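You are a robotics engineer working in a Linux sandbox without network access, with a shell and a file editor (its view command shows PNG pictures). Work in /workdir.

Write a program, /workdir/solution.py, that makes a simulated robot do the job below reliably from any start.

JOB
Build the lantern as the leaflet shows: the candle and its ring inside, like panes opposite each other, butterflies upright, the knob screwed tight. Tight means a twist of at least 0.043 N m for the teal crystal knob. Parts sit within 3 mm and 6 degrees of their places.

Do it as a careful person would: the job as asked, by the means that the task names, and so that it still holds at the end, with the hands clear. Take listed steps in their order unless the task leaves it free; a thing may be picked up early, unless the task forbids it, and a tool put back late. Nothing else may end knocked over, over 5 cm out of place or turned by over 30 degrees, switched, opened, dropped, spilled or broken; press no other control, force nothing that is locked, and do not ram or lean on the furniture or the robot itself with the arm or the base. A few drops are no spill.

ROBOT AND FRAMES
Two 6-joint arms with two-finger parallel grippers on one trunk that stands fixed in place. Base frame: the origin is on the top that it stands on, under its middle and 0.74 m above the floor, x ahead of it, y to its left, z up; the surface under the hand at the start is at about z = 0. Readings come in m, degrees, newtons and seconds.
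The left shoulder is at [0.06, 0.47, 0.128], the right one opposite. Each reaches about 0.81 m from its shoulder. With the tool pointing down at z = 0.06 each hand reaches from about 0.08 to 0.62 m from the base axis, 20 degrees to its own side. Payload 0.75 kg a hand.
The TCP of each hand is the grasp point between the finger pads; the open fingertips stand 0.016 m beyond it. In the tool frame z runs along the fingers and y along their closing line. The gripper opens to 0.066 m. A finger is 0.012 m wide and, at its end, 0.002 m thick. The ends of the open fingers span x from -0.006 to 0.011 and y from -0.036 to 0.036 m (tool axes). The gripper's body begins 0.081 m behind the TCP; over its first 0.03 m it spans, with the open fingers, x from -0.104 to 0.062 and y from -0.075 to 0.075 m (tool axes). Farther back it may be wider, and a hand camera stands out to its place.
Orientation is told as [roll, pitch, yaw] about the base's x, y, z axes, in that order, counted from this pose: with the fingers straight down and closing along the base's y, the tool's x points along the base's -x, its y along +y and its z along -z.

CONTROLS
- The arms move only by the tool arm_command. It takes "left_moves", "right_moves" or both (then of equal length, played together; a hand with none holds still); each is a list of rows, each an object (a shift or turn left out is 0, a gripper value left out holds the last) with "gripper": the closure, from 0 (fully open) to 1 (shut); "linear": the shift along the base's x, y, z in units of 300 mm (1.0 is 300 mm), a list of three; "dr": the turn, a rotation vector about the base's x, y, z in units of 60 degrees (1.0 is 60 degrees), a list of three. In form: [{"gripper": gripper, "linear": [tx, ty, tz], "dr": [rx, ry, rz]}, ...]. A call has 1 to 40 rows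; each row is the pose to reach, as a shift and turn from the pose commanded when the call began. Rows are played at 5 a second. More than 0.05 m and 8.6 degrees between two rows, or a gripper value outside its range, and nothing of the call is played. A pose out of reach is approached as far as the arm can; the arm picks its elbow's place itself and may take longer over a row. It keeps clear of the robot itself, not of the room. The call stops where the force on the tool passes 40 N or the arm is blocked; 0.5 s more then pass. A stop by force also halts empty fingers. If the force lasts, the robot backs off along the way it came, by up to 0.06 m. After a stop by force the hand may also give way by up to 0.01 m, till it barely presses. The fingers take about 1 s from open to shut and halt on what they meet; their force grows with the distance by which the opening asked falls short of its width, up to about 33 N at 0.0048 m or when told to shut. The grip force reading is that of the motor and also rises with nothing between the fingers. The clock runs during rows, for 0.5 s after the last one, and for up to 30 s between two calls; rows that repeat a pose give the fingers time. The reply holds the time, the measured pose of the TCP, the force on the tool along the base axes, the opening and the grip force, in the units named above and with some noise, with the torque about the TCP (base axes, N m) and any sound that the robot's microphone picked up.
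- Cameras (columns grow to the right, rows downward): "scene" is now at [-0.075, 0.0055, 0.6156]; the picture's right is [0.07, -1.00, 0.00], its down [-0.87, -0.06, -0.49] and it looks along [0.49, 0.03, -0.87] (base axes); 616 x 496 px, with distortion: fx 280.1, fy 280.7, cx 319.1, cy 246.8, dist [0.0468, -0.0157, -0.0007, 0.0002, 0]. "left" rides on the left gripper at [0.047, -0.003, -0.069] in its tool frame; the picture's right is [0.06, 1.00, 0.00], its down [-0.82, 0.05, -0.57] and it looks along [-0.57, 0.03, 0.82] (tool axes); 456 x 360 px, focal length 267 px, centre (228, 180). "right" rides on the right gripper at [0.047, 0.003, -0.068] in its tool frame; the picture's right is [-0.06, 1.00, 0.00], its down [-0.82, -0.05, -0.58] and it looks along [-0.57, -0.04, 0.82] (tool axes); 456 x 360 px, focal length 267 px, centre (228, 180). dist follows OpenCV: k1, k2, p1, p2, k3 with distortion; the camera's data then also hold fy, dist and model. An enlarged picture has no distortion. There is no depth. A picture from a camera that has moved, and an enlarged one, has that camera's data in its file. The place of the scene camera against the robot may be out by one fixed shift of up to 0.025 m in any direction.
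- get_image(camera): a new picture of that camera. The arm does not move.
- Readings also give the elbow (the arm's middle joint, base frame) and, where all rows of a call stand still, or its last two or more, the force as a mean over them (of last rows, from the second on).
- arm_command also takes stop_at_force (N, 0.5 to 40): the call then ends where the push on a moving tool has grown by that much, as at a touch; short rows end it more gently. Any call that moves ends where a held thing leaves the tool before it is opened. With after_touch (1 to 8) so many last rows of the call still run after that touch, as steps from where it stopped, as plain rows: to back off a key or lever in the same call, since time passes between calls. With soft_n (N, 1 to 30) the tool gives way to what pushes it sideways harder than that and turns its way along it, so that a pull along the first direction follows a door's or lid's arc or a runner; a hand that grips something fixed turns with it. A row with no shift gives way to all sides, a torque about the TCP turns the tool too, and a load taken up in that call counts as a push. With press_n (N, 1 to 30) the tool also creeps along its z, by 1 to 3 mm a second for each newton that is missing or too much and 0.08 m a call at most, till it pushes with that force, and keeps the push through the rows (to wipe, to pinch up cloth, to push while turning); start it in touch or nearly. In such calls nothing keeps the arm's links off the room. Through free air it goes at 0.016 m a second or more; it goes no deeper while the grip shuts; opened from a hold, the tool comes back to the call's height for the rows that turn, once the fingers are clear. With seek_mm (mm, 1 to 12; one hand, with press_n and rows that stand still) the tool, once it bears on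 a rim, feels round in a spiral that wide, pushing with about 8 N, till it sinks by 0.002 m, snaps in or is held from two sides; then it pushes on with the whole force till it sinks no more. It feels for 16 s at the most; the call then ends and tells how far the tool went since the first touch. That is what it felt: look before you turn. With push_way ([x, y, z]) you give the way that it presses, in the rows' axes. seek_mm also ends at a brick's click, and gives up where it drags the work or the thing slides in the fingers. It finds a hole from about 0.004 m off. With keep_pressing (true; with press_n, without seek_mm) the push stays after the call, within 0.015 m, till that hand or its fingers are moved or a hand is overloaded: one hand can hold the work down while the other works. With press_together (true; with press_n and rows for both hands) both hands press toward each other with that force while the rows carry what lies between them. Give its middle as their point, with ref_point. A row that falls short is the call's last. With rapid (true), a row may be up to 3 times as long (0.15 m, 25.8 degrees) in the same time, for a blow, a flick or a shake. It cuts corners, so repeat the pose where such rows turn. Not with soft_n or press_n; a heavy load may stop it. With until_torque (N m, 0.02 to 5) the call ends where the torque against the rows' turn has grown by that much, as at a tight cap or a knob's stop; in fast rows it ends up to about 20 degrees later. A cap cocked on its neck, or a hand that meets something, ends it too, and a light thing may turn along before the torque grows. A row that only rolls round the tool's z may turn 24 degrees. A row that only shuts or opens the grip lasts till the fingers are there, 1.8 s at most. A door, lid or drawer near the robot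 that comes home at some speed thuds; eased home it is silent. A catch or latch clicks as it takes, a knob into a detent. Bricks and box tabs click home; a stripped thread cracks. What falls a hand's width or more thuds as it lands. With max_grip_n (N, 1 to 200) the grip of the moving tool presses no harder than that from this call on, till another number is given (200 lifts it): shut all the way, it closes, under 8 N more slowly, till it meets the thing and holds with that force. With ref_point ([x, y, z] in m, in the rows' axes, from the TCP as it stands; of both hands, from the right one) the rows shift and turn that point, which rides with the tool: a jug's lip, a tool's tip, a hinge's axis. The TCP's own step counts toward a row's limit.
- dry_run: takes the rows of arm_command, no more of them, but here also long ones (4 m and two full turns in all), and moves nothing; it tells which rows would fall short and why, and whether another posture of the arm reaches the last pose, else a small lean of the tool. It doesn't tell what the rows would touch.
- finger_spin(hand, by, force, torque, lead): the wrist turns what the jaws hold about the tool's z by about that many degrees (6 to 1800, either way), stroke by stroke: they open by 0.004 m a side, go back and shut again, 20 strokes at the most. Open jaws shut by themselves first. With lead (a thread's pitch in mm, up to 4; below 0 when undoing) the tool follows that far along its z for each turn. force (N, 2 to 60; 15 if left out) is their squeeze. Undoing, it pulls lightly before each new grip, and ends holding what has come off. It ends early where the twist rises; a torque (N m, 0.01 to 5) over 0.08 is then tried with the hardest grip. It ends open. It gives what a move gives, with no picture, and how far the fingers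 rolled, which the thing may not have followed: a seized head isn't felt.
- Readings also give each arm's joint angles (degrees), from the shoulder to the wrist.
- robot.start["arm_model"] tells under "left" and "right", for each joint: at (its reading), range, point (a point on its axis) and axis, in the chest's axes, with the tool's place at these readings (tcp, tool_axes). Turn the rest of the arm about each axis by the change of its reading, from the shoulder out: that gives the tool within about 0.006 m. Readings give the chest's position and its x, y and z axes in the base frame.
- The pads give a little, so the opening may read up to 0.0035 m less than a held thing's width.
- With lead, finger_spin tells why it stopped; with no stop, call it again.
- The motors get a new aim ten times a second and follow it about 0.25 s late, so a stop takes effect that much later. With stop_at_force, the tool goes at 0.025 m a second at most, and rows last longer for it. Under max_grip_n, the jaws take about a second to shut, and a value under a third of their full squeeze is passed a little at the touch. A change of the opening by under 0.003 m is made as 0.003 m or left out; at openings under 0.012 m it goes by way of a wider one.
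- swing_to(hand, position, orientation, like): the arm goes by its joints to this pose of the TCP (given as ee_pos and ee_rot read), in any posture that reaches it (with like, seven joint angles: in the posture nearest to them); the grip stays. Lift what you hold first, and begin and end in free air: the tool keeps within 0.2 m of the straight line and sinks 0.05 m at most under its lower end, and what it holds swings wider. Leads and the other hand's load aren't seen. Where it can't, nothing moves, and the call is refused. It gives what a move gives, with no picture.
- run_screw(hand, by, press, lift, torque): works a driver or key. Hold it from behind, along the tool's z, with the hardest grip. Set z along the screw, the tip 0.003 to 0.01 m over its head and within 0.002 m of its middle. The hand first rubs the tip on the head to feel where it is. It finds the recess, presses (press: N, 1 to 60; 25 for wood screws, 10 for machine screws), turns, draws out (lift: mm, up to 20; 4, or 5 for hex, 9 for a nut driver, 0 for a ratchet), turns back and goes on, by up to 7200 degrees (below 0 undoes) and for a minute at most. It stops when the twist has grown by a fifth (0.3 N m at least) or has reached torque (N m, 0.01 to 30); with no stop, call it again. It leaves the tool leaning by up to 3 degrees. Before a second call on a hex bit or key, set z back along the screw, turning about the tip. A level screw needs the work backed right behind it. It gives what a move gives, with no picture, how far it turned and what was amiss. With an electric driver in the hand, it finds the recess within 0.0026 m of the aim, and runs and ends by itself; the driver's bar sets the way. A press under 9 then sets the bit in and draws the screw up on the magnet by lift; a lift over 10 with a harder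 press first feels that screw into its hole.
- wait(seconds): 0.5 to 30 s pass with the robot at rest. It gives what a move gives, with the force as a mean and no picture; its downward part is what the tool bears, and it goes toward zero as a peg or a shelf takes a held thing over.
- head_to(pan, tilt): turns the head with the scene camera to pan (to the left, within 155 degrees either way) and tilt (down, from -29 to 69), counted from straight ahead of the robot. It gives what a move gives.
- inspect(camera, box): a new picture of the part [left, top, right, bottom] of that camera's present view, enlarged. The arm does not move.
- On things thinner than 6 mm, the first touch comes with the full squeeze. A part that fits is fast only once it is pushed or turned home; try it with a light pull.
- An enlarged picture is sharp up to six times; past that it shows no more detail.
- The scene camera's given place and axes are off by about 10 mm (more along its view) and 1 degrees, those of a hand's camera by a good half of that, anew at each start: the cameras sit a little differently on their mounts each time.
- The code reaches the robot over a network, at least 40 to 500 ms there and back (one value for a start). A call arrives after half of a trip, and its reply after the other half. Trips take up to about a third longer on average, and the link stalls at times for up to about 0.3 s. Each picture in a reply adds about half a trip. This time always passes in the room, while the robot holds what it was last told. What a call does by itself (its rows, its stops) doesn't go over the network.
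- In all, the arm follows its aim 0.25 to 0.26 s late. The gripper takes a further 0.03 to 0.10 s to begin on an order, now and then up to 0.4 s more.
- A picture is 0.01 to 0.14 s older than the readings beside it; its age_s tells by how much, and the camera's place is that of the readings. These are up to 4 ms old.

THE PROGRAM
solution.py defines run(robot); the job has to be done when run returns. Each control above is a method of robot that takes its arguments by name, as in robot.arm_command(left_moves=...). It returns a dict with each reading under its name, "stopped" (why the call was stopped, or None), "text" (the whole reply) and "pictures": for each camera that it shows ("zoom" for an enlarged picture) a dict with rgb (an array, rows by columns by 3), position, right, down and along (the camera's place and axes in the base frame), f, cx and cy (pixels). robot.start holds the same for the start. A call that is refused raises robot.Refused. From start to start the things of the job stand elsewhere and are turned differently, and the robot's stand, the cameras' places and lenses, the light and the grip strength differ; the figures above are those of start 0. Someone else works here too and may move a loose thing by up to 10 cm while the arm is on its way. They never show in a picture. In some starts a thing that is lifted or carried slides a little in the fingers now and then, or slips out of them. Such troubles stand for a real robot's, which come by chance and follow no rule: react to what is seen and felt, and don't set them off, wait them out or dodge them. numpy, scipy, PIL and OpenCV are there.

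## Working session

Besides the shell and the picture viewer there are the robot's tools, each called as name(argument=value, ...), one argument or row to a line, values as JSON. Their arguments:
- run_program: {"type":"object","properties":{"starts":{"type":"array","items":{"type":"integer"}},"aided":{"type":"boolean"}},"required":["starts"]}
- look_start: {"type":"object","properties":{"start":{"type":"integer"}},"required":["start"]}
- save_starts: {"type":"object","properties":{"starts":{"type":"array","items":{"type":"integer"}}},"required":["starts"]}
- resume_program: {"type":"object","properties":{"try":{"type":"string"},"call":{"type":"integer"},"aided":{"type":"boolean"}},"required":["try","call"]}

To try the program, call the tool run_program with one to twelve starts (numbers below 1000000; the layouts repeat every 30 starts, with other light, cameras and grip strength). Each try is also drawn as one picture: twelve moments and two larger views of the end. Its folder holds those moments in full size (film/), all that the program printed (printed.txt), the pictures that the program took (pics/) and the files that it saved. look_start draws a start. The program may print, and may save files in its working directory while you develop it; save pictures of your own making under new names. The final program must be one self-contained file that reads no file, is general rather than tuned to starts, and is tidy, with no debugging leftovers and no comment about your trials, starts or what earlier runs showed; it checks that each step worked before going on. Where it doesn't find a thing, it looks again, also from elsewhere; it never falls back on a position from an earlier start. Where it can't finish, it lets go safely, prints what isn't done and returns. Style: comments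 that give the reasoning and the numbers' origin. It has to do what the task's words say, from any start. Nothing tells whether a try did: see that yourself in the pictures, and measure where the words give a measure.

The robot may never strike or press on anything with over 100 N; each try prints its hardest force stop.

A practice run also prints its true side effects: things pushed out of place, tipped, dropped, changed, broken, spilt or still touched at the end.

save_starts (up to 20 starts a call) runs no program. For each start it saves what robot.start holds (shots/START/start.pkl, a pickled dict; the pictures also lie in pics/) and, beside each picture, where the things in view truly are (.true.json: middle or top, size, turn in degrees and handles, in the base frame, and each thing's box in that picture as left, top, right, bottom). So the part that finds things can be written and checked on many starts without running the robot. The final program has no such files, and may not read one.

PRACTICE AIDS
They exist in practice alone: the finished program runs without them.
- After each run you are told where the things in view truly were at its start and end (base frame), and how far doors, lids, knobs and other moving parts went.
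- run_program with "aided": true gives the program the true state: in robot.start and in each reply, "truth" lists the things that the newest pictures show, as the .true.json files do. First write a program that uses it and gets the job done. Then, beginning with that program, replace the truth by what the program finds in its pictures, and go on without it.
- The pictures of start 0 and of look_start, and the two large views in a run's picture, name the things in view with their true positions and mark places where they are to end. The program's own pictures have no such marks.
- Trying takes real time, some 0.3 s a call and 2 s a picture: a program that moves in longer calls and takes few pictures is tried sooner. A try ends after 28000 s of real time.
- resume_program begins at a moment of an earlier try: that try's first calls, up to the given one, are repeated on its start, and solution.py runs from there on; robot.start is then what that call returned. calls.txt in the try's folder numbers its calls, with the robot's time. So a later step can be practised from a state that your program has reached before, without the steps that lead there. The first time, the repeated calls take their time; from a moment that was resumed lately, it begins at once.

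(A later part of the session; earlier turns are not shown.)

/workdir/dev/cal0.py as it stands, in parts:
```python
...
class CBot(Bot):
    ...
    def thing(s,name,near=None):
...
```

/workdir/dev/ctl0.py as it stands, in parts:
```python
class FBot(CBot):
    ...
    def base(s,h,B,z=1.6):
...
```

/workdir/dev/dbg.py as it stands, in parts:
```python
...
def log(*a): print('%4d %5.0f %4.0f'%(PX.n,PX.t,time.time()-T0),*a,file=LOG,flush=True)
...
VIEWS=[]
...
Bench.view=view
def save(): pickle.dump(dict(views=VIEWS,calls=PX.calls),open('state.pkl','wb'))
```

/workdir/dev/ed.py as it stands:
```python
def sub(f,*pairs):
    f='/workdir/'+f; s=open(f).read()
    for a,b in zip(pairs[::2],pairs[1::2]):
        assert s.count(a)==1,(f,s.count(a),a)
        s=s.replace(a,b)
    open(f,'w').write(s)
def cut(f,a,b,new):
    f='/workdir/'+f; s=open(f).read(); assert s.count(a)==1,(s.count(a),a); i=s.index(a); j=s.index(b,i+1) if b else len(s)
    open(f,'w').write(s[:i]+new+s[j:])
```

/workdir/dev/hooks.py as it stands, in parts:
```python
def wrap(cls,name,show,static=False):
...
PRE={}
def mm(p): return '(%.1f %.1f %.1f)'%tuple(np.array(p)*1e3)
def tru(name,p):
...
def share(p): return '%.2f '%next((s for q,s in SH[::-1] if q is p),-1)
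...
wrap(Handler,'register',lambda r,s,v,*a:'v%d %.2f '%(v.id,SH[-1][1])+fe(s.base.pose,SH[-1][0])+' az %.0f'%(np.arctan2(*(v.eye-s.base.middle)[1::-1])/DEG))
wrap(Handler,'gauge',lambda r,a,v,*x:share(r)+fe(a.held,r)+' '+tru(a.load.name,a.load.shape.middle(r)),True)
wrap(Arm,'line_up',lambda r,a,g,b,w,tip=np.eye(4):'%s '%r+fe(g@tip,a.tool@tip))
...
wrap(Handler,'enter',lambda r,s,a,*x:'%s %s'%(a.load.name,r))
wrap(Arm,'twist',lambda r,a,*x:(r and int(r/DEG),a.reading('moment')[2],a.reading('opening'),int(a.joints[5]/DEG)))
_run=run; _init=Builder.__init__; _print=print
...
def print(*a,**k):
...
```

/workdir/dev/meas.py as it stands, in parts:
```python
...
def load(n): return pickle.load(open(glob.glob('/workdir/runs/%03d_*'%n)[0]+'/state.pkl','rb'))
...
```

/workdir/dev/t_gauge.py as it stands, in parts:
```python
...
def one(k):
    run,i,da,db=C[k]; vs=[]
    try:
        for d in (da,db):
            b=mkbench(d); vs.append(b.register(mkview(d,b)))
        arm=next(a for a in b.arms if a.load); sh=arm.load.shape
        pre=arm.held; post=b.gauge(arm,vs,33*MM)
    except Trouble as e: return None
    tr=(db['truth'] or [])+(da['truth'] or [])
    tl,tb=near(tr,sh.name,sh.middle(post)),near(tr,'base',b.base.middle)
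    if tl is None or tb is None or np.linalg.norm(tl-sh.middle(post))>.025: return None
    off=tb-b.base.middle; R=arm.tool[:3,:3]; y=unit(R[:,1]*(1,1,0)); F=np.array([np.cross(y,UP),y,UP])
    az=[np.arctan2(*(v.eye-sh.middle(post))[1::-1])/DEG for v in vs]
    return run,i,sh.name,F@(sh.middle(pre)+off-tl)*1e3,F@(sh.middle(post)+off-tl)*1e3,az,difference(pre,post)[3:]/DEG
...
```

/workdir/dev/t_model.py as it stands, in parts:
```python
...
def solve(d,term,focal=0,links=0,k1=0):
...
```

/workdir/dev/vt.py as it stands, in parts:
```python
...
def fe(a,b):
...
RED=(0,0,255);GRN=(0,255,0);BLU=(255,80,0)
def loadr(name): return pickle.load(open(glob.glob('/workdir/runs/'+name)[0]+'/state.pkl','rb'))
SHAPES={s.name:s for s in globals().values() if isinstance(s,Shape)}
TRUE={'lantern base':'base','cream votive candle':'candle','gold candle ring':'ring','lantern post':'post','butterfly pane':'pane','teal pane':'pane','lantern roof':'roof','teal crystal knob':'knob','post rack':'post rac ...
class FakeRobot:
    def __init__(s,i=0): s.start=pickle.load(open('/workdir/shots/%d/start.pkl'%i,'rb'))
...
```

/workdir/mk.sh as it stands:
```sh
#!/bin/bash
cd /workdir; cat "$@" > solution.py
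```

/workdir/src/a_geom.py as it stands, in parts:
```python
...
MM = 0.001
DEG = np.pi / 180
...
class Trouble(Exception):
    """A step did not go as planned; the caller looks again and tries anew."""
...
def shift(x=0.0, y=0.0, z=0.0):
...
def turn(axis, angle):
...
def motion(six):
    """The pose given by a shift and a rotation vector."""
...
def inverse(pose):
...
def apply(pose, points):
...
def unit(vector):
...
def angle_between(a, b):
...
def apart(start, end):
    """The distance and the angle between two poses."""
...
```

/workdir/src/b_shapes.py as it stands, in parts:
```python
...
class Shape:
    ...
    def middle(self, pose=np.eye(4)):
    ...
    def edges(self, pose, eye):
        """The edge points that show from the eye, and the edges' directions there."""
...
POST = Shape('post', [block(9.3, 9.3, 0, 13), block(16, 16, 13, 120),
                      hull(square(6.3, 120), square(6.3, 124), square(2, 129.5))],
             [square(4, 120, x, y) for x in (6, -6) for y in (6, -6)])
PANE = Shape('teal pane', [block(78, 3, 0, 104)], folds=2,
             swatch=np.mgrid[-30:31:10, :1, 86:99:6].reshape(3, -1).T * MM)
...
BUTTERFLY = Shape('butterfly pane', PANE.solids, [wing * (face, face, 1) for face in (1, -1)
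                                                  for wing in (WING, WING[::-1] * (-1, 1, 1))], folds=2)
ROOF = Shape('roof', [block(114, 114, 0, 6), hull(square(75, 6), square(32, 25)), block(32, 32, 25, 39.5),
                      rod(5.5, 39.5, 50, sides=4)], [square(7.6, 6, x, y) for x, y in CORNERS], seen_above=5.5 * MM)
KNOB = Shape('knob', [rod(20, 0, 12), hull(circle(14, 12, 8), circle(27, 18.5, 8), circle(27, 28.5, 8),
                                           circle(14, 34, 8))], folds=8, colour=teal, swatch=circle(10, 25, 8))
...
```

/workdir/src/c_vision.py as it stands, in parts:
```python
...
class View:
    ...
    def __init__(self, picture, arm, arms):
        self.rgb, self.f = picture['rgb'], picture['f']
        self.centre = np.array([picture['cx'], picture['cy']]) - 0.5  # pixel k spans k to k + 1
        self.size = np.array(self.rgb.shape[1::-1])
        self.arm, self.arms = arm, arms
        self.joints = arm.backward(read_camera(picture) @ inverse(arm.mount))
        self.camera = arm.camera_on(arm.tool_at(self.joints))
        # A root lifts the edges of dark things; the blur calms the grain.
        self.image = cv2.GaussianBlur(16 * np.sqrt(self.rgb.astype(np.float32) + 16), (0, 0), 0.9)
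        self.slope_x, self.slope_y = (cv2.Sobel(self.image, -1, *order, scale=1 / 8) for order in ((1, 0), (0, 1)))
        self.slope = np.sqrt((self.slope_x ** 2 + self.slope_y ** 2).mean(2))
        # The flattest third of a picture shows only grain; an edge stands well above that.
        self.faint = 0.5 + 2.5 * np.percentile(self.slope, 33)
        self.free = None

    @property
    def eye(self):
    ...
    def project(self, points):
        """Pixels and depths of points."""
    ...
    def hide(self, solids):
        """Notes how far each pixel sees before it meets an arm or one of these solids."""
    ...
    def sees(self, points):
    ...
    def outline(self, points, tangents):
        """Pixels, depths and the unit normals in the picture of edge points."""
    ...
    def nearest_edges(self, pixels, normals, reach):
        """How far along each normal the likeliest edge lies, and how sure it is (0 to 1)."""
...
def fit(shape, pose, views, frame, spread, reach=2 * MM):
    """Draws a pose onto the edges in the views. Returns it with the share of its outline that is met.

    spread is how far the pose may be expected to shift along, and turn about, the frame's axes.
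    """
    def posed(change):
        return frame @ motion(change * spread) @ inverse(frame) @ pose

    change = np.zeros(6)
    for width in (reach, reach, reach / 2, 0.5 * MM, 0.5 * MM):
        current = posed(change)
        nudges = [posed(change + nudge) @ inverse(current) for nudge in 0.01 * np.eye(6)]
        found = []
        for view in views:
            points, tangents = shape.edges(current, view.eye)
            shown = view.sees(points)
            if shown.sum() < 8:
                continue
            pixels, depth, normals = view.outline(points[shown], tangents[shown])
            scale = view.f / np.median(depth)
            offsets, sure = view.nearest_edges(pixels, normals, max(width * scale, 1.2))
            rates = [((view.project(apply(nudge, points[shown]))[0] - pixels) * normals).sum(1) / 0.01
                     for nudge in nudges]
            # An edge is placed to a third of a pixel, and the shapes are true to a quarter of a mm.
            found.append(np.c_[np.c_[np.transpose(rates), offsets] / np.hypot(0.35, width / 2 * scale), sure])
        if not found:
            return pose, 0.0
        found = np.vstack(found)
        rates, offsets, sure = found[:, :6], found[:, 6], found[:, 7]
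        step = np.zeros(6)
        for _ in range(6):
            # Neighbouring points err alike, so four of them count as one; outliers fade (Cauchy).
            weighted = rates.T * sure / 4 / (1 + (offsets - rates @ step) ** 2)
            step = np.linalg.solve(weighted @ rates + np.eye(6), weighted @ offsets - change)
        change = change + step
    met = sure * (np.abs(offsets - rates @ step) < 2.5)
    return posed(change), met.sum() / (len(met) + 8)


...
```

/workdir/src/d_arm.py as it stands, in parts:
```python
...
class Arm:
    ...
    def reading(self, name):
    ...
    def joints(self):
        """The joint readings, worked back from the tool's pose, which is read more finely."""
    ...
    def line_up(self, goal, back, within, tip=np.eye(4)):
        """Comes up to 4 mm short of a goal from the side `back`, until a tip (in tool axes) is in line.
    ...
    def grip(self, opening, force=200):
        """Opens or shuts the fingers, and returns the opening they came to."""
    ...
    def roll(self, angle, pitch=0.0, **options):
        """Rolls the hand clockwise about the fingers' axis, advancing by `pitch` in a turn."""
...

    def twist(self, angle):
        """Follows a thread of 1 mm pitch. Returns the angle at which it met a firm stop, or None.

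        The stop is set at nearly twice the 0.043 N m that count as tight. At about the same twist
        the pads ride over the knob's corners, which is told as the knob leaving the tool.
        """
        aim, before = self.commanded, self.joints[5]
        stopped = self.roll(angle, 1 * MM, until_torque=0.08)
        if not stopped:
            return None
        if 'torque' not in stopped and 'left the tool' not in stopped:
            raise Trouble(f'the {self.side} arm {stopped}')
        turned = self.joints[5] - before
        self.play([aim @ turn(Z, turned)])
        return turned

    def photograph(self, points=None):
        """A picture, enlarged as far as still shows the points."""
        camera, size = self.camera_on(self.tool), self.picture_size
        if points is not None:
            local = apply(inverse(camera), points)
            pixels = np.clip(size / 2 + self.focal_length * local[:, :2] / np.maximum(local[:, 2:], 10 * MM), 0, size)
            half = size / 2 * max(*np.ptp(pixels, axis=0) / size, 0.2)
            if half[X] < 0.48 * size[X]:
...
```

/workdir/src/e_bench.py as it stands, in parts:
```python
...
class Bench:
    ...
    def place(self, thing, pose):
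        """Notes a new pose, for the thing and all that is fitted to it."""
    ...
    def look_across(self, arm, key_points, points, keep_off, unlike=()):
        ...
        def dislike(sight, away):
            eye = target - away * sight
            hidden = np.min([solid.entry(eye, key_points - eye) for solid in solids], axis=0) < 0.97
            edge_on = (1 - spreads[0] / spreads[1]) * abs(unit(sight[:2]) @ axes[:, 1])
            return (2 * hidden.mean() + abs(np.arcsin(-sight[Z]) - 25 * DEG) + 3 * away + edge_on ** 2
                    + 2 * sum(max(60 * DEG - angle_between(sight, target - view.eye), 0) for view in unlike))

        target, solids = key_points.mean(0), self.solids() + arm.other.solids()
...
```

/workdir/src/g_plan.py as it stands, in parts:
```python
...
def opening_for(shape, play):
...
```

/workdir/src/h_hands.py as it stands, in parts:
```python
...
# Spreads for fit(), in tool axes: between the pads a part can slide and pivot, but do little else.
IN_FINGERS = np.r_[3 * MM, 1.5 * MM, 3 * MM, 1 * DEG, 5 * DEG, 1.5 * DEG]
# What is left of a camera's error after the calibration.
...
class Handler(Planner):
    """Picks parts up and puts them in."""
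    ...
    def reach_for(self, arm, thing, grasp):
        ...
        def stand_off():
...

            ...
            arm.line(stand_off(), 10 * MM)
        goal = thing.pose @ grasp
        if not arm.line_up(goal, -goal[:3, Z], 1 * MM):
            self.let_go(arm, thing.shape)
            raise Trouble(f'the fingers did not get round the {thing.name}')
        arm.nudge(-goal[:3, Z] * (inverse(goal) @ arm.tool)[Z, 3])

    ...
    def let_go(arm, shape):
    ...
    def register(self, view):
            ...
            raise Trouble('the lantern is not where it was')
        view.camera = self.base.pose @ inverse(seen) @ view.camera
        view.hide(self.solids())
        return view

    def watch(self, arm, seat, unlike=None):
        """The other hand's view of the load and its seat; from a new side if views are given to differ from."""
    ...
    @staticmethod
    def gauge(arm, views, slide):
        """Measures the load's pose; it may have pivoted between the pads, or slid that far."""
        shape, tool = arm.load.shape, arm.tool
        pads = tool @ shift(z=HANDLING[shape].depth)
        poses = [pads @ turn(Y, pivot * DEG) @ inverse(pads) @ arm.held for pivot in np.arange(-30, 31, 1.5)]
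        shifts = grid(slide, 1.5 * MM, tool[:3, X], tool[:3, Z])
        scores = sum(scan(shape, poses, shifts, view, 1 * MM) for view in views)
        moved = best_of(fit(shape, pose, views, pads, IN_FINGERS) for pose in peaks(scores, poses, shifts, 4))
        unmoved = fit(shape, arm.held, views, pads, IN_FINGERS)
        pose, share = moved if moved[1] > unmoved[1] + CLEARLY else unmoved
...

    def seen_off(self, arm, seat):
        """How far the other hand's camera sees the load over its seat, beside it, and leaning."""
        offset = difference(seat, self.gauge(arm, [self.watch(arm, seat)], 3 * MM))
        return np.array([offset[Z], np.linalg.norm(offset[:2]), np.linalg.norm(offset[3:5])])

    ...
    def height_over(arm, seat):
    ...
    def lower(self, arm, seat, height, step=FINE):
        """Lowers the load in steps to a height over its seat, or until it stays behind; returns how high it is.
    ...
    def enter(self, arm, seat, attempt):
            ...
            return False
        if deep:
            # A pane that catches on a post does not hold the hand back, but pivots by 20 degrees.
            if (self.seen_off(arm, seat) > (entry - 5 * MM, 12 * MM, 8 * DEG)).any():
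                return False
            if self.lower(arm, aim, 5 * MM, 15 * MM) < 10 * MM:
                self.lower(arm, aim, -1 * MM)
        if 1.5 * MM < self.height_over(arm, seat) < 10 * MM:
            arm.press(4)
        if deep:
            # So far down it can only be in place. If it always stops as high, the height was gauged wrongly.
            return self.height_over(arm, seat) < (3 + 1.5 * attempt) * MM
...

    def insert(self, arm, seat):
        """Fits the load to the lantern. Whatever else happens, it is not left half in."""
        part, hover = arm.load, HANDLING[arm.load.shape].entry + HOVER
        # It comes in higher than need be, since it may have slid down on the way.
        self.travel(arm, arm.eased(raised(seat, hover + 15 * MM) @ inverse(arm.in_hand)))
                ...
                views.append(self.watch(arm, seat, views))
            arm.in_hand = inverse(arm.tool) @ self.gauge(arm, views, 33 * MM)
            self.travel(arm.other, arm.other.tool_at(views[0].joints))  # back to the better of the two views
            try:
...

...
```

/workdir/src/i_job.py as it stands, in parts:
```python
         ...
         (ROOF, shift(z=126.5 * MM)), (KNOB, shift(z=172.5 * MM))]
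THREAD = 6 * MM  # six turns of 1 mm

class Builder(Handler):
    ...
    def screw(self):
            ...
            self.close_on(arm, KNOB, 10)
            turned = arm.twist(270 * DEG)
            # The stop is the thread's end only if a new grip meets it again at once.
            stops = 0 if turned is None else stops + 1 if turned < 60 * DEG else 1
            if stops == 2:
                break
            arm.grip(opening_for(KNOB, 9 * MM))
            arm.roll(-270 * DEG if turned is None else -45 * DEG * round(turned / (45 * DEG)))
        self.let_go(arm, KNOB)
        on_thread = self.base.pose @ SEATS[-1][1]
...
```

```bash
cd /workdir && export OMP_NUM_THREADS=1 OPENBLAS_NUM_THREADS=1; mkdir -p bak/c7a && cp src/*.py bak/c7a/ && cat > /tmp/patch1.py <<'EOF'
import os
LAT,SC=map(float,os.environ.get('P','0.4,0.015').split(',')[:2])
if 'F' in os.environ: IN_FINGERS=np.array(list(map(float,os.environ['F'].split(','))))*np.r_[[MM]*3,[DEG]*3]
def fit(shape, pose, views, frame, spread, reach=2 * MM):
    def posed(change):
        return frame @ motion(change * spread) @ inverse(frame) @ pose

    change = np.zeros(6)
    for width in (reach, reach, reach / 2, 0.5 * MM, 0.5 * MM):
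        current = posed(change)
        nudges = [posed(change + nudge) @ inverse(current) for nudge in 0.01 * np.eye(6)]
        found = []
        for view, alone in zip(views, np.eye(len(views)) * (len(views) > 1)):
            points, tangents = shape.edges(current, view.eye)
            shown = view.sees(points)
            if shown.sum() < 8:
                continue
            pixels, depth, normals = view.outline(points[shown], tangents[shown])
            scale = view.f / np.median(depth)
            offsets, sure = view.nearest_edges(pixels, normals, max(width * scale, 1.2))
            rates = [((view.project(apply(nudge, points[shown]))[0] - pixels) * normals).sum(1) / 0.01
                     for nudge in nudges]
            own = np.c_[LAT * MM * scale * normals, SC * ((pixels - pixels.mean(0)) * normals).sum(1)]
            found.append(np.c_[np.c_[np.transpose(rates), np.kron(alone, own), offsets] / np.hypot(0.35, width / 2 * scale), sure])
        if not found:
            return pose, 0.0
        found = np.vstack(found)
        rates, offsets, sure = found[:, :-2], found[:, -2], found[:, -1]
        step = np.zeros(rates.shape[1])
        for _ in range(6):
            weighted = rates.T * sure / 4 / (1 + (offsets - rates @ step) ** 2)
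            step = np.linalg.solve(weighted @ rates + np.eye(len(step)), weighted @ offsets - np.r_[change, 0*step[6:]])
        change = change + step[:6]
    met = sure * (np.abs(offsets - rates @ step) < 2.5)
    return posed(change), met.sum() / (len(met) + 8)
EOF
for P in 0.3,0.01 0.6,0.02; do echo P=$P; P=$P python dev/t_gauge.py /tmp/patch1.py pane,post | head -7; done; echo F;  F=3,1,3,0.5,5,1.0 P=0.4,0.02 python dev/t_gauge.py /tmp/patch1.py pane,post | head -7
```

```text
P=0.3,0.01
pane   n 97 pre mean [ 0.  -0.4  0.7] mad [1.5 0.8 1. ] | post mean [-0.2 -0.4  1.4] sd [0.7  0.73 0.4 ] max [1.7 2.3 2.3]
post   n100 pre mean [ 0.  -0.2  0.7] mad [0.5 0.9 0.6] | post mean [ 0.  -0.   0.8] sd [0.65 0.58 0.44] max [1.6 1.4 1.8]
034_start2 86 teal pane [ 1.8 -1.8  1.8] [ 1.2 -2.3  1.3] [ 94. 135.] [ 0.2 -1.1  0.6]
033_start6 88 teal pane [ 2.  -0.9  0.6] [-0.2 -2.2  0.7] [94. 54.] [ 0.5 -0.5 -1.3]
033_start16 92 teal pane [0.8 0.1 3. ] [1.7 0.9 2.3] [143.  64.] [-0.4 -0.3  0.4]
034_start22 87 teal pane [ 0.  -1.4  2.9] [-0.2 -1.7  2. ] [ 92. 113.] [ 0.2 -0.1  0.2]
033_start20 88 teal pane [ 0.1 -1.7  1.1] [-0.6 -1.6  1.6] [133.  53.] [0.2 0.2 0.3]
P=0.6,0.02
pane   n 97 pre mean [ 0.  -0.4  0.7] mad [1.5 0.8 1. ] | post mean [-0.2 -0.4  1.4] sd [0.71 0.66 0.4 ] max [1.9 2.2 2.5]
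post   n100 pre mean [ 0.  -0.2  0.7] mad [0.5 0.9 0.6] | post mean [ 0.  -0.   0.8] sd [0.62 0.54 0.41] max [1.5 1.4 1.7]
034_start2 86 teal pane [ 1.8 -1.8  1.8] [ 1.2 -2.2  1.3] [ 94. 135.] [ 0.2 -1.1  0.6]
033_start16 92 teal pane [0.8 0.1 3. ] [1.9 0.7 2.3] [143.  64.] [-0.4 -0.2  0.4]
034_start24 76 butterfly pane [ 1.9  0.2 -2. ] [ 1.8 -0.   2.1] [49. 49.] [-0.3 -0.8  0.4]
033_start20 88 teal pane [ 0.1 -1.7  1.1] [-0.6 -1.7  1.6] [133.  53.] [0.2 0.2 0.3]
034_start2 81 butterfly pane [-2.1 -1.  -0.7] [-1.7 -0.7  1.1] [ 58. 138.] [-0. -0. -1.]
F
pane   n 97 pre mean [ 0.  -0.4  0.7] mad [1.5 0.8 1. ] | post mean [-0.2 -0.4  1.4] sd [0.69 0.63 0.4 ] max [1.8 2.2 2.4]
post   n100 pre mean [ 0.  -0.2  0.7] mad [0.5 0.9 0.6] | post mean [ 0.  -0.   0.8] sd [0.64 0.55 0.42] max [1.6 1.4 1.6]
034_start2 86 teal pane [ 1.8 -1.8  1.8] [ 1.2 -2.2  1.3] [ 94. 135.] [ 0.2 -1.1  0.5]
033_start16 92 teal pane [0.8 0.1 3. ] [1.7 0.8 2.3] [143.  64.] [-0.4 -0.2  0.3]
034_start24 76 butterfly pane [ 1.9  0.2 -2. ] [ 1.8 -0.   2.2] [49. 49.] [-0.4 -0.5  0.3]
034_start2 81 butterfly pane [-2.1 -1.  -0.7] [-1.6 -0.7  1.1] [ 58. 138.] [-0.1  0.  -1. ]
033_start20 88 teal pane [ 0.1 -1.7  1.1] [-0.6 -1.7  1.6] [133.  53.] [0.2 0.2 0.3]
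```

```bash
cd /workdir && python - <<'EOF'
import glob,re,numpy as np
for f in sorted(glob.glob('runs/03[34]_*/log.txt')):
    cur=None; out=[]; L=open(f).read().split('\n')
    for i,l in enumerate(L):
        w=l.split()
        if len(w)<5: continue
        if w[3]=='==': cur=w[5]=='pane'; out.append('|' if cur else '')
        elif cur and w[3]=='register' and w[4]!='TROUBLE': out.append(w[5][2:]+' ')
    print(f[5:-8],''.join(out)[:150])
EOF
```

```text
033_start1 |73 68 76 86 74 79 82 78 65 75 80 84 74 79 82 83 78 77 77 84 69 79 81 74 62 73 80 80 75 78 80 80 74 78 82 79 77 79 83 82 76 77 80 79 64 77 73 75 67 75
033_start12 |72 74 79 75 64 73 71 72 73 74 76 74 71 78 78 74 73 77 79 75 74 76 80 66 70 71 78 66 72 74 76 72 73 75 78 72 74 74 80 73 74 76 79 61 72 71 81 75 73 74
033_start15 |76 73 74 77 77 |75 73 72 80 75 |77 78 77 80 75 75 77 |72 68 80 85 82 
033_start16 |75 60 69 80 65 |63 70 74 72 67 |75 74 73 85 79 |68 66 68 84 75 
033_start20 |70 65 75 83 77 |70 66 70 75 75 |70 72 74 73 70 |67 65 65 79 66 69 69 73 73 
033_start22 |76 74 74 85 79 |71 69 75 77 74 |74 71 70 79 75 |74 76 75 88 82 
033_start23 |75 75 81 76 78 81 74 77 83 76 79 82 76 77 81 79 76 75 75 82 75 74 81 82 76 77 81 76 77 75 73 80 83 |77 73 77 83 80 |75 73 65 81 78 76 76 |75 68 72 73
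033_start29 |78 78 83 78 79 77 79 80 |79 75 80 85 76 |81 77 77 81 75 |74 79 75 81 77 68 73 72 68 81 79 82 77 
033_start3 |80 71 77 80 81 |73 80 82 87 80 |74 82 78 83 76 |74 77 80 79 69 72 74 76 76 
033_start4 |78 77 82 80 77 76 58 77 76 83 91 79 76 77 91 77 77 80 92 79 76 83 80 77 84 89 79 77 82 90 80 78 84 78 78 82 85 81 79 84 84 79 78 72 79 78 81 78 80 81
033_start6 |75 73 78 84 79 |73 80 80 83 76 |73 74 72 80 71 |65 75 81 81 72 67 62 73 74 
033_start9 |75 69 76 76 74 73 77 75 75 74 78 76 72 72 78 75 74 73 77 76 68 72 74 76 75 72 75 76 74 72 76 76 76 72 75 80 73 74 76 79 68 73 73 76 74 71 69 78 73 69
034_start1 |74 70 76 79 |75 76 77 78 |70 72 79 74 |77 68 79 77 
034_start12 |74 74 74 77 |71 72 73 72 |73 71 74 69 73 71 73 70 75 68 74 69 70 70 75 69 74 70 72 70 75 71 76 71 71 72 75 71 74 70 76 71 74 71 77 70 72 69 76 70 75 
034_start14 |78 80 74 81 |78 70 80 78 |81 77 83 81 |77 73 75 72 
034_start16 |72 72 75 73 |68 69 74 73 69 73 77 |68 64 76 61 |71 74 80 68 83 64 80 63 78 64 81 64 80 71 78 73 82 67 79 74 81 75 80 77 
034_start17 |77 69 81 72 |66 75 68 75 |75 73 76 73 |72 64 64 74 
034_start19 |70 62 70 76 |70 62 72 75 |69 58 74 66 |67 71 56 65 69 62 
034_start2 |76 73 66 72 72 75 77 |74 66 77 72 |73 68 76 70 |71 78 66 74 
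034_start22 |77 70 78 83 |80 76 81 79 |78 69 82 75 |77 81 76 80 
034_start24 |75 75 74 80 |76 74 80 79 |76 71 81 81 |78 66 76 74 
034_start4 |77 75 79 82 |78 78 80 83 |75 75 79 73 |75 65 81 70 63 62 39 
034_start8 |81 77 79 74 |75 77 76 76 |75 68 77 68 76 67 78 70 75 69 78 69 73 69 74 68 77 69 75 69 76 67 74 67 72 67 76 70 76 70 77 68 73 69 75 68 73 69 76 69 73 
034_start9 |73 77 79 81 |69 79 74 68 73 73 73 |75 75 80 75 |69 75 72 78 
```

```bash
cd /workdir && python - <<'EOF'
exec(open('dev/ed.py').read())
sub('src/c_vision.py',
"""    spread is how far the pose may be expected to shift along, and turn about, the frame's axes.
""","""    spread is how far the pose may be expected to shift along, and turn about, the frame's axes.
    Several views may disagree a little, or two from nearly the same side would make up a depth.
""",
"""        for view in views:
            points, tangents = shape.edges(current, view.eye)
""","""        for view, which in zip(views, np.eye(len(views)) * (len(views) > 1)):
            points, tangents = shape.edges(current, view.eye)
""",
"""            # An edge is placed to a third of a pixel, and the shapes are true to a quarter of a mm.
            found.append(np.c_[np.c_[np.transpose(rates), offsets] / np.hypot(0.35, width / 2 * scale), sure])
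""","""            # Each view may show the thing 0.5 mm aside and 2 % too large or small.
            own = np.c_[0.5 * MM * scale * normals, 0.02 * ((pixels - pixels.mean(0)) * normals).sum(1)]
            rows = np.c_[np.transpose(rates), np.kron(which, own), offsets]
            # An edge is placed to a third of a pixel, and the shapes are true to a quarter of a mm.
            found.append(np.c_[rows / np.hypot(0.35, width / 2 * scale), sure])
""",
"""        rates, offsets, sure = found[:, :6], found[:, 6], found[:, 7]
        step = np.zeros(6)
""","""        rates, offsets, sure = found[:, :-2], found[:, -2], found[:, -1]
        so_far = np.r_[change, np.zeros(3 * len(views))]
        step = np.zeros(len(so_far))
""",
"""np.eye(6), weighted @ offsets - change)
        change = change + step
""","""np.eye(len(step)), weighted @ offsets - so_far)
        change = change + step[:6]
""",
"""        self.free = None
""","""        self.free = None  # see hide()
        self.lantern_share = None  # how much of the lantern's outline was met in it
""")
sub('src/e_bench.py',
"""            edge_on = (1 - spreads[0] / spreads[1]) * abs(unit(sight[:2]) @ axes[:, 1])
            return (2 * hidden.mean() + abs(np.arcsin(-sight[Z]) - 25 * DEG) + 3 * away + edge_on ** 2
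                    + 2 * sum(max(60 * DEG - angle_between(sight, target - view.eye), 0) for view in unlike))
""","""            edge_on = 0 if unlike else (1 - spreads[0] / spreads[1]) * abs(unit(sight[:2]) @ axes[:, 1])
            alike = sum(max(60 * DEG - angle_between(sight * (1, 1, 0), (target - view.eye) * (1, 1, 0)), 0)
                        for view in unlike)
            # A little chance keeps a second try from repeating the first one's mistake.
            return (2 * hidden.mean() + abs(np.arcsin(-sight[Z]) - 25 * DEG) + 3 * away + edge_on ** 2 + 2 * alike
                    + self.chance.uniform(0, 0.15))
""")
sub('src/h_hands.py',
"IN_FINGERS = np.r_[3 * MM, 1.5 * MM, 3 * MM, 1 * DEG, 5 * DEG, 1.5 * DEG]","IN_FINGERS = np.r_[3 * MM, 1 * MM, 3 * MM, 0.6 * DEG, 5 * DEG, 1.2 * DEG]",
"""        goal = thing.pose @ grasp
        if not arm.line_up(goal, -goal[:3, Z], 1 * MM):
            self.let_go(arm, thing.shape)
            raise Trouble(f'the fingers did not get round the {thing.name}')
""","""        self.close_in(arm, thing.shape, thing.pose @ grasp)

    def close_in(self, arm, shape, goal):
        if not arm.line_up(goal, -goal[:3, Z], 1 * MM):
            self.let_go(arm, shape)
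            raise Trouble(f'the fingers did not get round the {shape.name}')
""",
"""        view.camera = self.base.pose @ inverse(seen) @ view.camera
""","""        view.camera, view.lantern_share = self.base.pose @ inverse(seen) @ view.camera, share
""",
"""                self.lower(arm, aim, -1 * MM)
        if 1.5""","""                self.lower(arm, aim, -1 * MM)
            # One that has missed a groove goes down nearly as far, but spreads the posts by 4 degrees.
            if self.watch(arm, seat).lantern_share < 0.9 * SEEN:
                return False
        if 1.5""",
"""        if deep:
            # So far down it can only be in place. If it always stops as high, the height was gauged wrongly.
            return self.height_over(arm, seat) < (3 + 1.5 * attempt) * MM
        return (self.height_over(arm, seat) < (3 + 0.5 * attempt) * MM
                and (self.seen_off(arm, seat) < (min(entry / 2, 3 * MM), 4 * MM, 6 * DEG)).all())
""","""        # If a part always stops as high, that is its seat and the height was gauged wrongly.
        if deep:
            return self.height_over(arm, seat) < (3 + 1.5 * attempt) * MM
        return (self.height_over(arm, seat) < (3 + 0.5 * attempt) * MM
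                and (self.seen_off(arm, seat) < (min(entry / 2, 3 * MM) + attempt * MM, 4 * MM, 6 * DEG)).all())
""",
"""        part, hover = arm.load, HANDLING[arm.load.shape].entry + HOVER
""","""        part, as_taken, hover = arm.load, arm.in_hand, HANDLING[arm.load.shape].entry + HOVER
""",
"""            arm.in_hand = inverse(arm.tool) @ self.gauge(arm, views, 33 * MM)
""","""            arm.in_hand = inverse(arm.tool) @ self.gauge(arm, as_taken, views, 33 * MM)
""",
"""    def gauge(arm, views, slide):
        \"\"\"Measures the load's pose; it may have pivoted between the pads, or slid that far.\"\"\"
        shape, tool = arm.load.shape, arm.tool
        pads = tool @ shift(z=HANDLING[shape].depth)
        poses = [pads @ turn(Y, pivot * DEG) @ inverse(pads) @ arm.held for pivot in np.arange(-30, 31, 1.5)]
""","""    def gauge(arm, in_hand, views, slide):
        \"\"\"Measures the load's pose; from in_hand it may have pivoted between the pads, or slid that far.\"\"\"
        shape, tool = arm.load.shape, arm.tool
        pads, held = tool @ shift(z=HANDLING[shape].depth), tool @ in_hand
        poses = [pads @ turn(Y, pivot * DEG) @ inverse(pads) @ held for pivot in np.arange(-30, 31, 1.5)]
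""",
"fit(shape, arm.held, views, pads, IN_FINGERS)","fit(shape, held, views, pads, IN_FINGERS)",
"self.gauge(arm, [self.watch(arm, seat)], 3 * MM)","self.gauge(arm, arm.in_hand, [self.watch(arm, seat)], 3 * MM)")
EOF
grep -n "twist\|stands_at knob\|PRINT" runs/034_start{16,1,9}/log.txt | tail -48 | cut -c1-150 | sed 's/  */ /g; s/runs.034_//; s/.log.txt//'
```

```text
start16:312: 840 1808 2419 twist (None, 0.05, 0.0266, 139) 26.7s
start16:313: 846 1829 2457 twist (None, 0.06, 0.0266, 139) 27.0s
start16:314: 852 1849 2494 twist (None, 0.06, 0.0266, 139) 25.2s
start16:315: 858 1870 2532 twist (None, 0.05, 0.0266, 139) 23.9s
start16:316: 864 1891 2569 twist (None, 0.03, 0.0266, 139) 25.1s
start16:317: 870 1912 2613 twist (None, 0.02, 0.0266, 139) 28.0s
start16:318: 876 1929 2631 PRINT Trying again, as the fingers missed the knob. @ persist/advance/screw/close_on
start16:321: 884 1948 2666 twist (None, 0.11, 0.0266, 137) 25.4s
start16:323: 890 1962 2685 twist (9, -0.08, 0.0274, -122) 6.6s
start16:324: 895 1972 2702 PRINT Trying again, as the fingers missed the knob. @ persist/advance/screw/close_on
start16:330: 908 1991 2718 twist (4, -0.03, 0.027, -126) 4.6s
start16:332: 913 1998 2729 twist (5, -0.01, 0.0274, -120) 4.6s
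start16:334: 917 2004 2735 stands_at knob True 0.89 0.1 -0.1 0.2 | 0.5 0.7 0.2 2.0s
start16:335: 917 2004 2735 PRINT The lantern is built and its knob is tight. @ 
start1:33: 157 355 412 PRINT Trying again, as the fingers missed the ring. @ persist/advance/fetch/pick/pick/close_on
start1:36: 159 360 416 PRINT Trying again, as the ring is not where it should be. @ persist/advance/fetch/pick/pick/reach_for/eye_
start1:146: 464 956 1082 PRINT Trying again, as the post does not go in. @ persist/advance/insert
start1:183: 553 1110 1278 PRINT Trying again, as the post does not go in. @ persist/advance/insert
start1:220: 668 1303 1564 PRINT Trying again, as the post does not go in. @ persist/advance/insert
start1:257: 786 1514 1846 PRINT Trying again, as the post does not go in. @ persist/advance/insert
start1:294: 905 1733 2108 PRINT Trying again, as the post does not go in. @ persist/advance/insert
start1:331:1021 1953 2388 PRINT Trying again, as the post does not go in. @ persist/advance/insert
start1:480:1375 2660 3335 stands_at knob True 0.88 -0.1 0.1 0.3 | -0.6 -0.5 0.5 2.3s
start1:483:1384 2685 3368 twist (None, 0.02, 0.0264, 140) 21.1s
start1:484:1390 2706 3400 twist (None, 0.04, 0.0264, 140) 18.0s
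start1:485:1396 2726 3437 twist (None, 0.0, 0.0265, 140) 25.2s
start1:486:1402 2747 3475 twist (None, 0.05, 0.0267, 140) 24.7s
start1:487:1408 2768 3514 twist (None, 0.02, 0.0268, 140) 23.4s
start1:488:1414 2788 3549 twist (None, -0.01, 0.027, 139) 22.0s
start1:489:1420 2809 3590 twist (None, 0.03, 0.027, 140) 26.5s
start1:490:1426 2831 3632 twist (None, 0.07, 0.0272, 140) 28.3s
start1:492:1432 2846 3652 twist (14, -0.05, 0.0279, -114) 6.8s
start1:494:1437 2853 3669 twist (5, -0.09, 0.0283, -109) 6.0s
start1:496:1441 2860 3680 stands_at knob True 0.87 0.3 -0.6 0.4 | 0.4 0.3 0.6 2.4s
start1:497:1441 2860 3680 PRINT The lantern is built and its knob is tight. @ 
start9:235: 611 1302 1683 stands_at knob True 0.88 0.1 -0.1 -0.1 | -0.4 -0.3 -0.2 2.7s
start9:238: 620 1328 1722 twist (None, 0.03, 0.0265, 147) 25.1s
start9:239: 626 1348 1760 twist (None, 0.03, 0.0265, 147) 26.4s
start9:240: 632 1369 1801 twist (None, 0.01, 0.0265, 147) 27.4s
start9:241: 638 1390 1834 twist (None, 0.04, 0.0265, 147) 21.9s
start9:242: 644 1411 1862 twist (None, 0.06, 0.0265, 147) 19.7s
start9:243: 650 1431 1889 twist (None, 0.03, 0.0265, 147) 17.9s
start9:244: 656 1451 1921 twist (None, 0.05, 0.0269, 147) 24.8s
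start9:245: 662 1471 1960 twist (None, 0.11, 0.0269, 147) 25.7s
start9:247: 668 1486 1980 twist (12, 0.02, 0.0281, -110) 7.9s
start9:249: 673 1492 1994 twist (6, -0.08, 0.0281, -104) 6.5s
start9:251: 677 1500 2003 stands_at knob True 0.85 0.0 -0.0 0.1 | 0.8 -0.1 1.2 3.5s
start9:252: 677 1500 2003 PRINT The lantern is built and its knob is tight. @ 
```

```bash
cd /workdir && cat > /tmp/t.py <<'EOF'
exec(open('/workdir/dev/vt.py').read())
for run,a,b in (('034_start16',834,896),('034_start9',614,646)):
    st=loadr(run)
    for n,name,k,r in st['calls'][a:b]:
        if name=='arm_command' and (n%3==0 or r['stopped']): print(n,len(k['right_moves']),np.round(np.array(k['right_moves'][-1]['linear'])*300,1),np.round(np.array(r['right_ee_pos'])*1e3,1),r['right_ee_rot'],r['right_joint angles'][:6],r['right_opening'],(r['stopped'] or '')[:20])
EOF
python /tmp/t.py | sed 's/  */ /g'
```

```text
837 14 [0. 0. 0.] [269.8 -42.5 212.4] [1.1, 0.6, -165.8] [64.4, 24.8, 0.0, 58.2, -1.2, 97.4] 0.0454 
840 14 [ 0. 0. -0.3] [270.7 -42.3 211.6] [1.0, -0.9, -74.9] [64.3, 24.5, 0.0, 58.7, -1.3, 96.7] 0.0266 
843 14 [ 0. -0. 0.] [270.2 -42.8 213.1] [1.0, 0.9, -165.6] [64.4, 24.5, 0.0, 58.5, -1.3, 97.1] 0.0454 
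846 14 [ 0. 0. -0.3] [270.5 -42.2 212.3] [1.3, -0.8, -75.0] [64.4, 24.3, 0.0, 58.9, -1.5, 96.5] 0.0266 
849 14 [0. 0. 0.] [269.2 -42.8 215.4] [0.5, 0.8, -165.7] [64.4, 24.3, 0.0, 58.4, -1.0, 97.2] 0.0454 
852 14 [ 0. 0. -0.3] [270. -43.1 214.7] [1.4, -0.7, -74.8] [64.4, 24.1, 0.0, 58.9, -1.5, 96.6] 0.0266 
855 14 [0. 0. 0.] [270.4 -43.3 215.5] [0.5, 1.2, -165.8] [64.3, 24.1, 0.0, 58.7, -1.3, 96.7] 0.0454 
858 14 [ 0. 0. -0.3] [270.4 -42.5 214.4] [1.5, -0.2, -74.9] [64.3, 23.8, 0.0, 59.3, -1.2, 96.0] 0.0266 
861 14 [0. 0. 0.] [269.7 -44.2 215.6] [0.5, 1.1, -165.9] [64.3, 23.8, 0.0, 59.1, -1.2, 96.7] 0.0454 
864 14 [ 0. 0. -0.3] [270.8 -42.6 214.8] [1.7, -0.3, -75.0] [64.4, 23.8, 0.0, 59.2, -1.4, 96.0] 0.0266 
867 14 [0. 0. 0.] [269.6 -43.2 216. ] [0.3, 1.2, -165.7] [64.3, 23.8, 0.0, 59.0, -1.1, 96.5] 0.0454 
870 14 [ 0. 0. -0.3] [269.9 -43.6 214.6] [1.6, -0.5, -74.9] [64.4, 23.6, 0.0, 59.6, -1.5, 96.0] 0.0266 
873 14 [0. 0. 0.] [269.6 -43.5 218.7] [0.2, 1.4, -165.8] [64.4, 23.7, 0.0, 58.8, -1.3, 96.7] 0.0454 
876 7 [ 0.4 -0. 34.1] [268.9 -43.7 253.1] [0.4, 1.2, -165.5] [64.4, 25.8, 0.0, 48.7, -1.2, 105.1] 0.0407 
879 6 [ -1. -5.1 -12.7] [272.3 -41.9 218. ] [1.5, -0.3, -165.1] [64.0, 26.2, 0.0, 54.8, -0.8, 100.3] 0.0486 
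882 1 [0. 0. 0.] [271.3 -41.4 208.5] [1.3, -0.4, -164.6] [64.0, 25.7, 0.0, 57.4, -0.6, 98.0] 0.0266 
885 1 [0. 0. 0.] [271.4 -40.7 208.8] [0.0, -1.1, -74.4] [64.0, 25.6, 0.0, 57.6, -0.7, 97.6] 0.0454 
888 1 [0. 0. 0.] [270.5 -42.1 211.5] [0.9, -0.2, -164.5] [64.0, 25.2, 0.0, 57.6, -0.5, 97.9] 0.0266 
889 20 [ 0. 0. -0.4] [270.2 -42.4 211.7] [0.9, -0.1, -173.8] [64.0, 25.2, 0.0, 57.6, -0.4, 98.0] 0.0277 stopped in row 3 (ri
891 1 [0. 0. 0.] [270.6 -42.7 217.2] [0.1, 0.3, -173.3] [63.9, 24.6, 0.0, 57.6, -0.4, 97.7] 0.0446 
894 1 [0. 0. 0.] [270.7 -42.4 225.7] [-1.2, 1.1, -173.1] [63.9, 23.6, 0.0, 57.6, -0.3, 97.2] 0.0403 
615 6 [ -1.7 -4.6 -12.3] [261.4 -40.3 224.2] [-1.1, -3.0, -173.3] [63.6, 25.1, 0.0, 55.5, 3.1, 100.1] 0.0488 
618 1 [0. 0. 0.] [259.9 -39.7 212.3] [-1.0, -2.6, -173.3] [63.9, 24.4, 0.0, 58.8, 2.7, 97.3] 0.0265 
621 1 [0. 0. 0.] [259.6 -39.5 211.8] [-2.7, 1.1, -83.4] [63.9, 24.4, 0.0, 59.0, 2.9, 97.1] 0.0452 
624 1 [0. 0. 0.] [259.3 -39.6 212.3] [-1.1, -2.7, -173.4] [63.9, 24.4, 0.0, 58.9, 2.8, 97.3] 0.0265 
627 1 [0. 0. 0.] [259.6 -39.4 211.9] [-2.6, 1.1, -83.3] [63.9, 24.3, 0.0, 59.1, 2.8, 97.0] 0.0452 
630 1 [0. 0. 0.] [259.8 -39.7 211.6] [-1.1, -2.6, -173.5] [63.9, 24.3, 0.0, 59.2, 2.8, 97.0] 0.0265 
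633 1 [0. 0. 0.] [259.4 -39.8 211.6] [-2.7, 1.1, -83.5] [63.9, 24.3, 0.0, 59.2, 2.9, 96.9] 0.0456 
636 1 [0. 0. 0.] [259.4 -40.1 211.3] [-1.0, -2.6, -173.6] [64.0, 24.3, 0.0, 59.3, 2.8, 97.0] 0.0265 
639 1 [0. 0. 0.] [259.7 -40. 210.6] [-2.5, 1.1, -83.3] [63.9, 24.2, 0.0, 59.4, 2.8, 96.7] 0.0445 
642 1 [0. 0. 0.] [259.5 -40.2 210.5] [-1.0, -2.6, -173.5] [63.9, 24.2, 0.0, 59.5, 2.8, 96.8] 0.0265 
645 1 [0. 0. 0.] [259.8 -39.5 209.6] [-2.6, 1.2, -83.5] [63.9, 24.2, 0.0, 59.7, 2.9, 96.5] 0.0445 
```

```bash
cd /workdir && python - <<'EOF'
exec(open('dev/ed.py').read())
cut('src/d_arm.py','    def twist(self, angle):','    def photograph','''    def twist(self, angle, pitch):
        """Follows a thread. Returns the angle turned, and whether it ended at a firm stop.

        The stop is set at nearly twice the 0.043 N m that count as tight. At about the same twist
        the pads ride over the knob's corners, which is told as the knob leaving the tool.
        """
        before = self.joints[5]
        stopped = self.roll(angle, pitch, until_torque=0.08)
        if stopped and 'torque' not in stopped and 'left the tool' not in stopped:
            raise Trouble(f'the {self.side} arm {stopped}')
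        return self.joints[5] - before, bool(stopped)

''')
sub('src/i_job.py',
"THREAD = 6 * MM  # six turns of 1 mm","THREAD, PITCH = 6 * MM, 1 * MM  # the knob sinks by so much in all, and in each turn",
"""            turned = arm.twist(270 * DEG)
            # The stop is the thread's end only if a new grip meets it again at once.
            stops = 0 if turned is None else stops + 1 if turned < 60 * DEG else 1
""","""            turned, stopped = arm.twist(270 * DEG, PITCH)
            # The stop is the thread's end only if a new grip meets it again at once.
            stops = 0 if not stopped else stops + 1 if turned < 60 * DEG else 1
""",
"""            arm.grip(opening_for(KNOB, 9 * MM))
            arm.roll(-270 * DEG if turned is None else -45 * DEG * round(turned / (45 * DEG)))
""","""            back = 45 * DEG * round(turned / (45 * DEG))
            knob.pose = knob.pose @ turn(Z, back - turned) @ shift(z=-PITCH * turned / (2 * np.pi))
            arm.grip(opening_for(KNOB, 9 * MM))
            arm.roll(-back)
            if apart(arm.tool, knob.pose @ grasp)[0] > 3 * MM:  # the hand creeps upward as it rolls to and fro
                self.close_in(arm, KNOB, knob.pose @ grasp)
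""")
sub('dev/dbg.py',"def save(): pickle.dump(dict(views=VIEWS,calls=PX.calls),open('state.pkl','wb'))",
"""def save():
    pickle.dump(dict(views=[],calls=PX.calls),open('state.pkl','wb'))
    for k in range(0,len(VIEWS),80): pickle.dump(VIEWS[k:k+80],open('views%02d.pkl'%(k//80),'wb'))""")
sub('dev/vt.py',"def loadr(name): return pickle.load(open(glob.glob('/workdir/runs/'+name)[0]+'/state.pkl','rb'))",
"""def loadr(name):
    d=glob.glob('/workdir/runs/'+name)[0]; st=pickle.load(open(d+'/state.pkl','rb'))
    for f in sorted(glob.glob(d+'/views*.pkl')): st['views']+=pickle.load(open(f,'rb'))
    return st""")
sub('dev/hooks.py',"wrap(Handler,'gauge',lambda r,a,v,*x:share(r)+fe(a.held,r)+' '+tru(a.load.name,a.load.shape.middle(r)),True)",
"""def boff():
    c=[t for t in PX.truth or [] if t['name']=='lantern base']
    if c: PRE['boff']=np.array(c[0]['centre'])-B.base.middle
    return PRE.get('boff',np.zeros(3))
_gauge=Handler.gauge
def gauge(a,ih,views,slide):
    try: r=_gauge(a,ih,views,slide)
    except Trouble as e: log('gauge TROUBLE',e); raise
    log('gauge',share(r)+fe(a.tool@ih,r)+' '+tru(a.load.name,a.load.shape.middle(r)+boff()))
    if len(views)==2 and a.load.shape in (POST,PANE,BUTTERFLY,ROOF): B.view(a)
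    return r
Handler.gauge=staticmethod(gauge)""",
"(r and int(r/DEG),a.reading('moment')[2]","(int(r[0]/DEG),r[1],mm(a.tool[:3,3]),a.reading('moment')[2]")
EOF
./mk.sh src/[a-i]_*.py dev/dbg.py dev/hooks.py; python dev/lint.py; sed -i 's/b.gauge(arm,vs,33\*MM)/b.gauge(arm,arm.in_hand,vs,33*MM)/' dev/t_gauge.py; OMP_NUM_THREADS=1 python dev/t_gauge.py - | head -12
```

```text
undefined set()
unused []
long [] 1769
candle n 25 pre mean [0.2 0.1 0.7] mad [0.7 0.9 0.6] | post mean [ 0.1 -0.   0.8] sd [0.56 0.44 0.37] max [1.2 1.  1.8]
knob   n 22 pre mean [-0.2 -0.8  1.2] mad [0.7 1.  0.7] | post mean [-0.3 -0.3  0.7] sd [0.68 0.51 0.38] max [1.7 1.1 1.3]
pane   n 97 pre mean [ 0.  -0.4  0.7] mad [1.5 0.8 1. ] | post mean [-0.2 -0.4  1.4] sd [0.7  0.63 0.4 ] max [1.8 2.1 2.4]
post   n100 pre mean [ 0.  -0.2  0.7] mad [0.5 0.9 0.6] | post mean [ 0.  -0.   0.8] sd [0.63 0.54 0.42] max [1.6 1.5 1.7]
ring   n 25 pre mean [-0.2 -0.1  0.5] mad [0.5 1.  0.5] | post mean [0.2 0.2 0.7] sd [0.83 1.04 0.56] max [2.8 4.3 2.5]
roof   n 23 pre mean [0.4 0.2 1.2] mad [0.6 0.6 0.8] | post mean [0.3 0.3 1.3] sd [0.63 0.71 0.48] max [1.3 1.8 2.3]
031_start18 45 ring [-0.9  4.5  0.3] [2.8 4.3 2.5] [ 75. 136.] [-0.3  0.3 -0.1]
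034_start2 86 teal pane [ 1.8 -1.8  1.8] [ 1.2 -2.1  1.3] [ 94. 135.] [ 0.2 -1.1  0.5]
031_start26 101 roof [0.2 2.1 1.2] [-1.2  1.8  0.1] [ -78. -137.] [-0.9  0.2 -0. ]
034_start16 53 ring [-1.1 -1.   1. ] [-1.7 -1.   0.6] [94. 54.] [ 1.7 -0.2 -0.2]
033_start16 92 teal pane [0.8 0.1 3. ] [1.8 0.7 2.3] [143.  64.] [-0.3 -0.2  0.3]
034_start24 76 butterfly pane [ 1.9  0.2 -2. ] [ 1.8 -0.   2.1] [49. 49.] [-0.4 -0.6  0.3]
```

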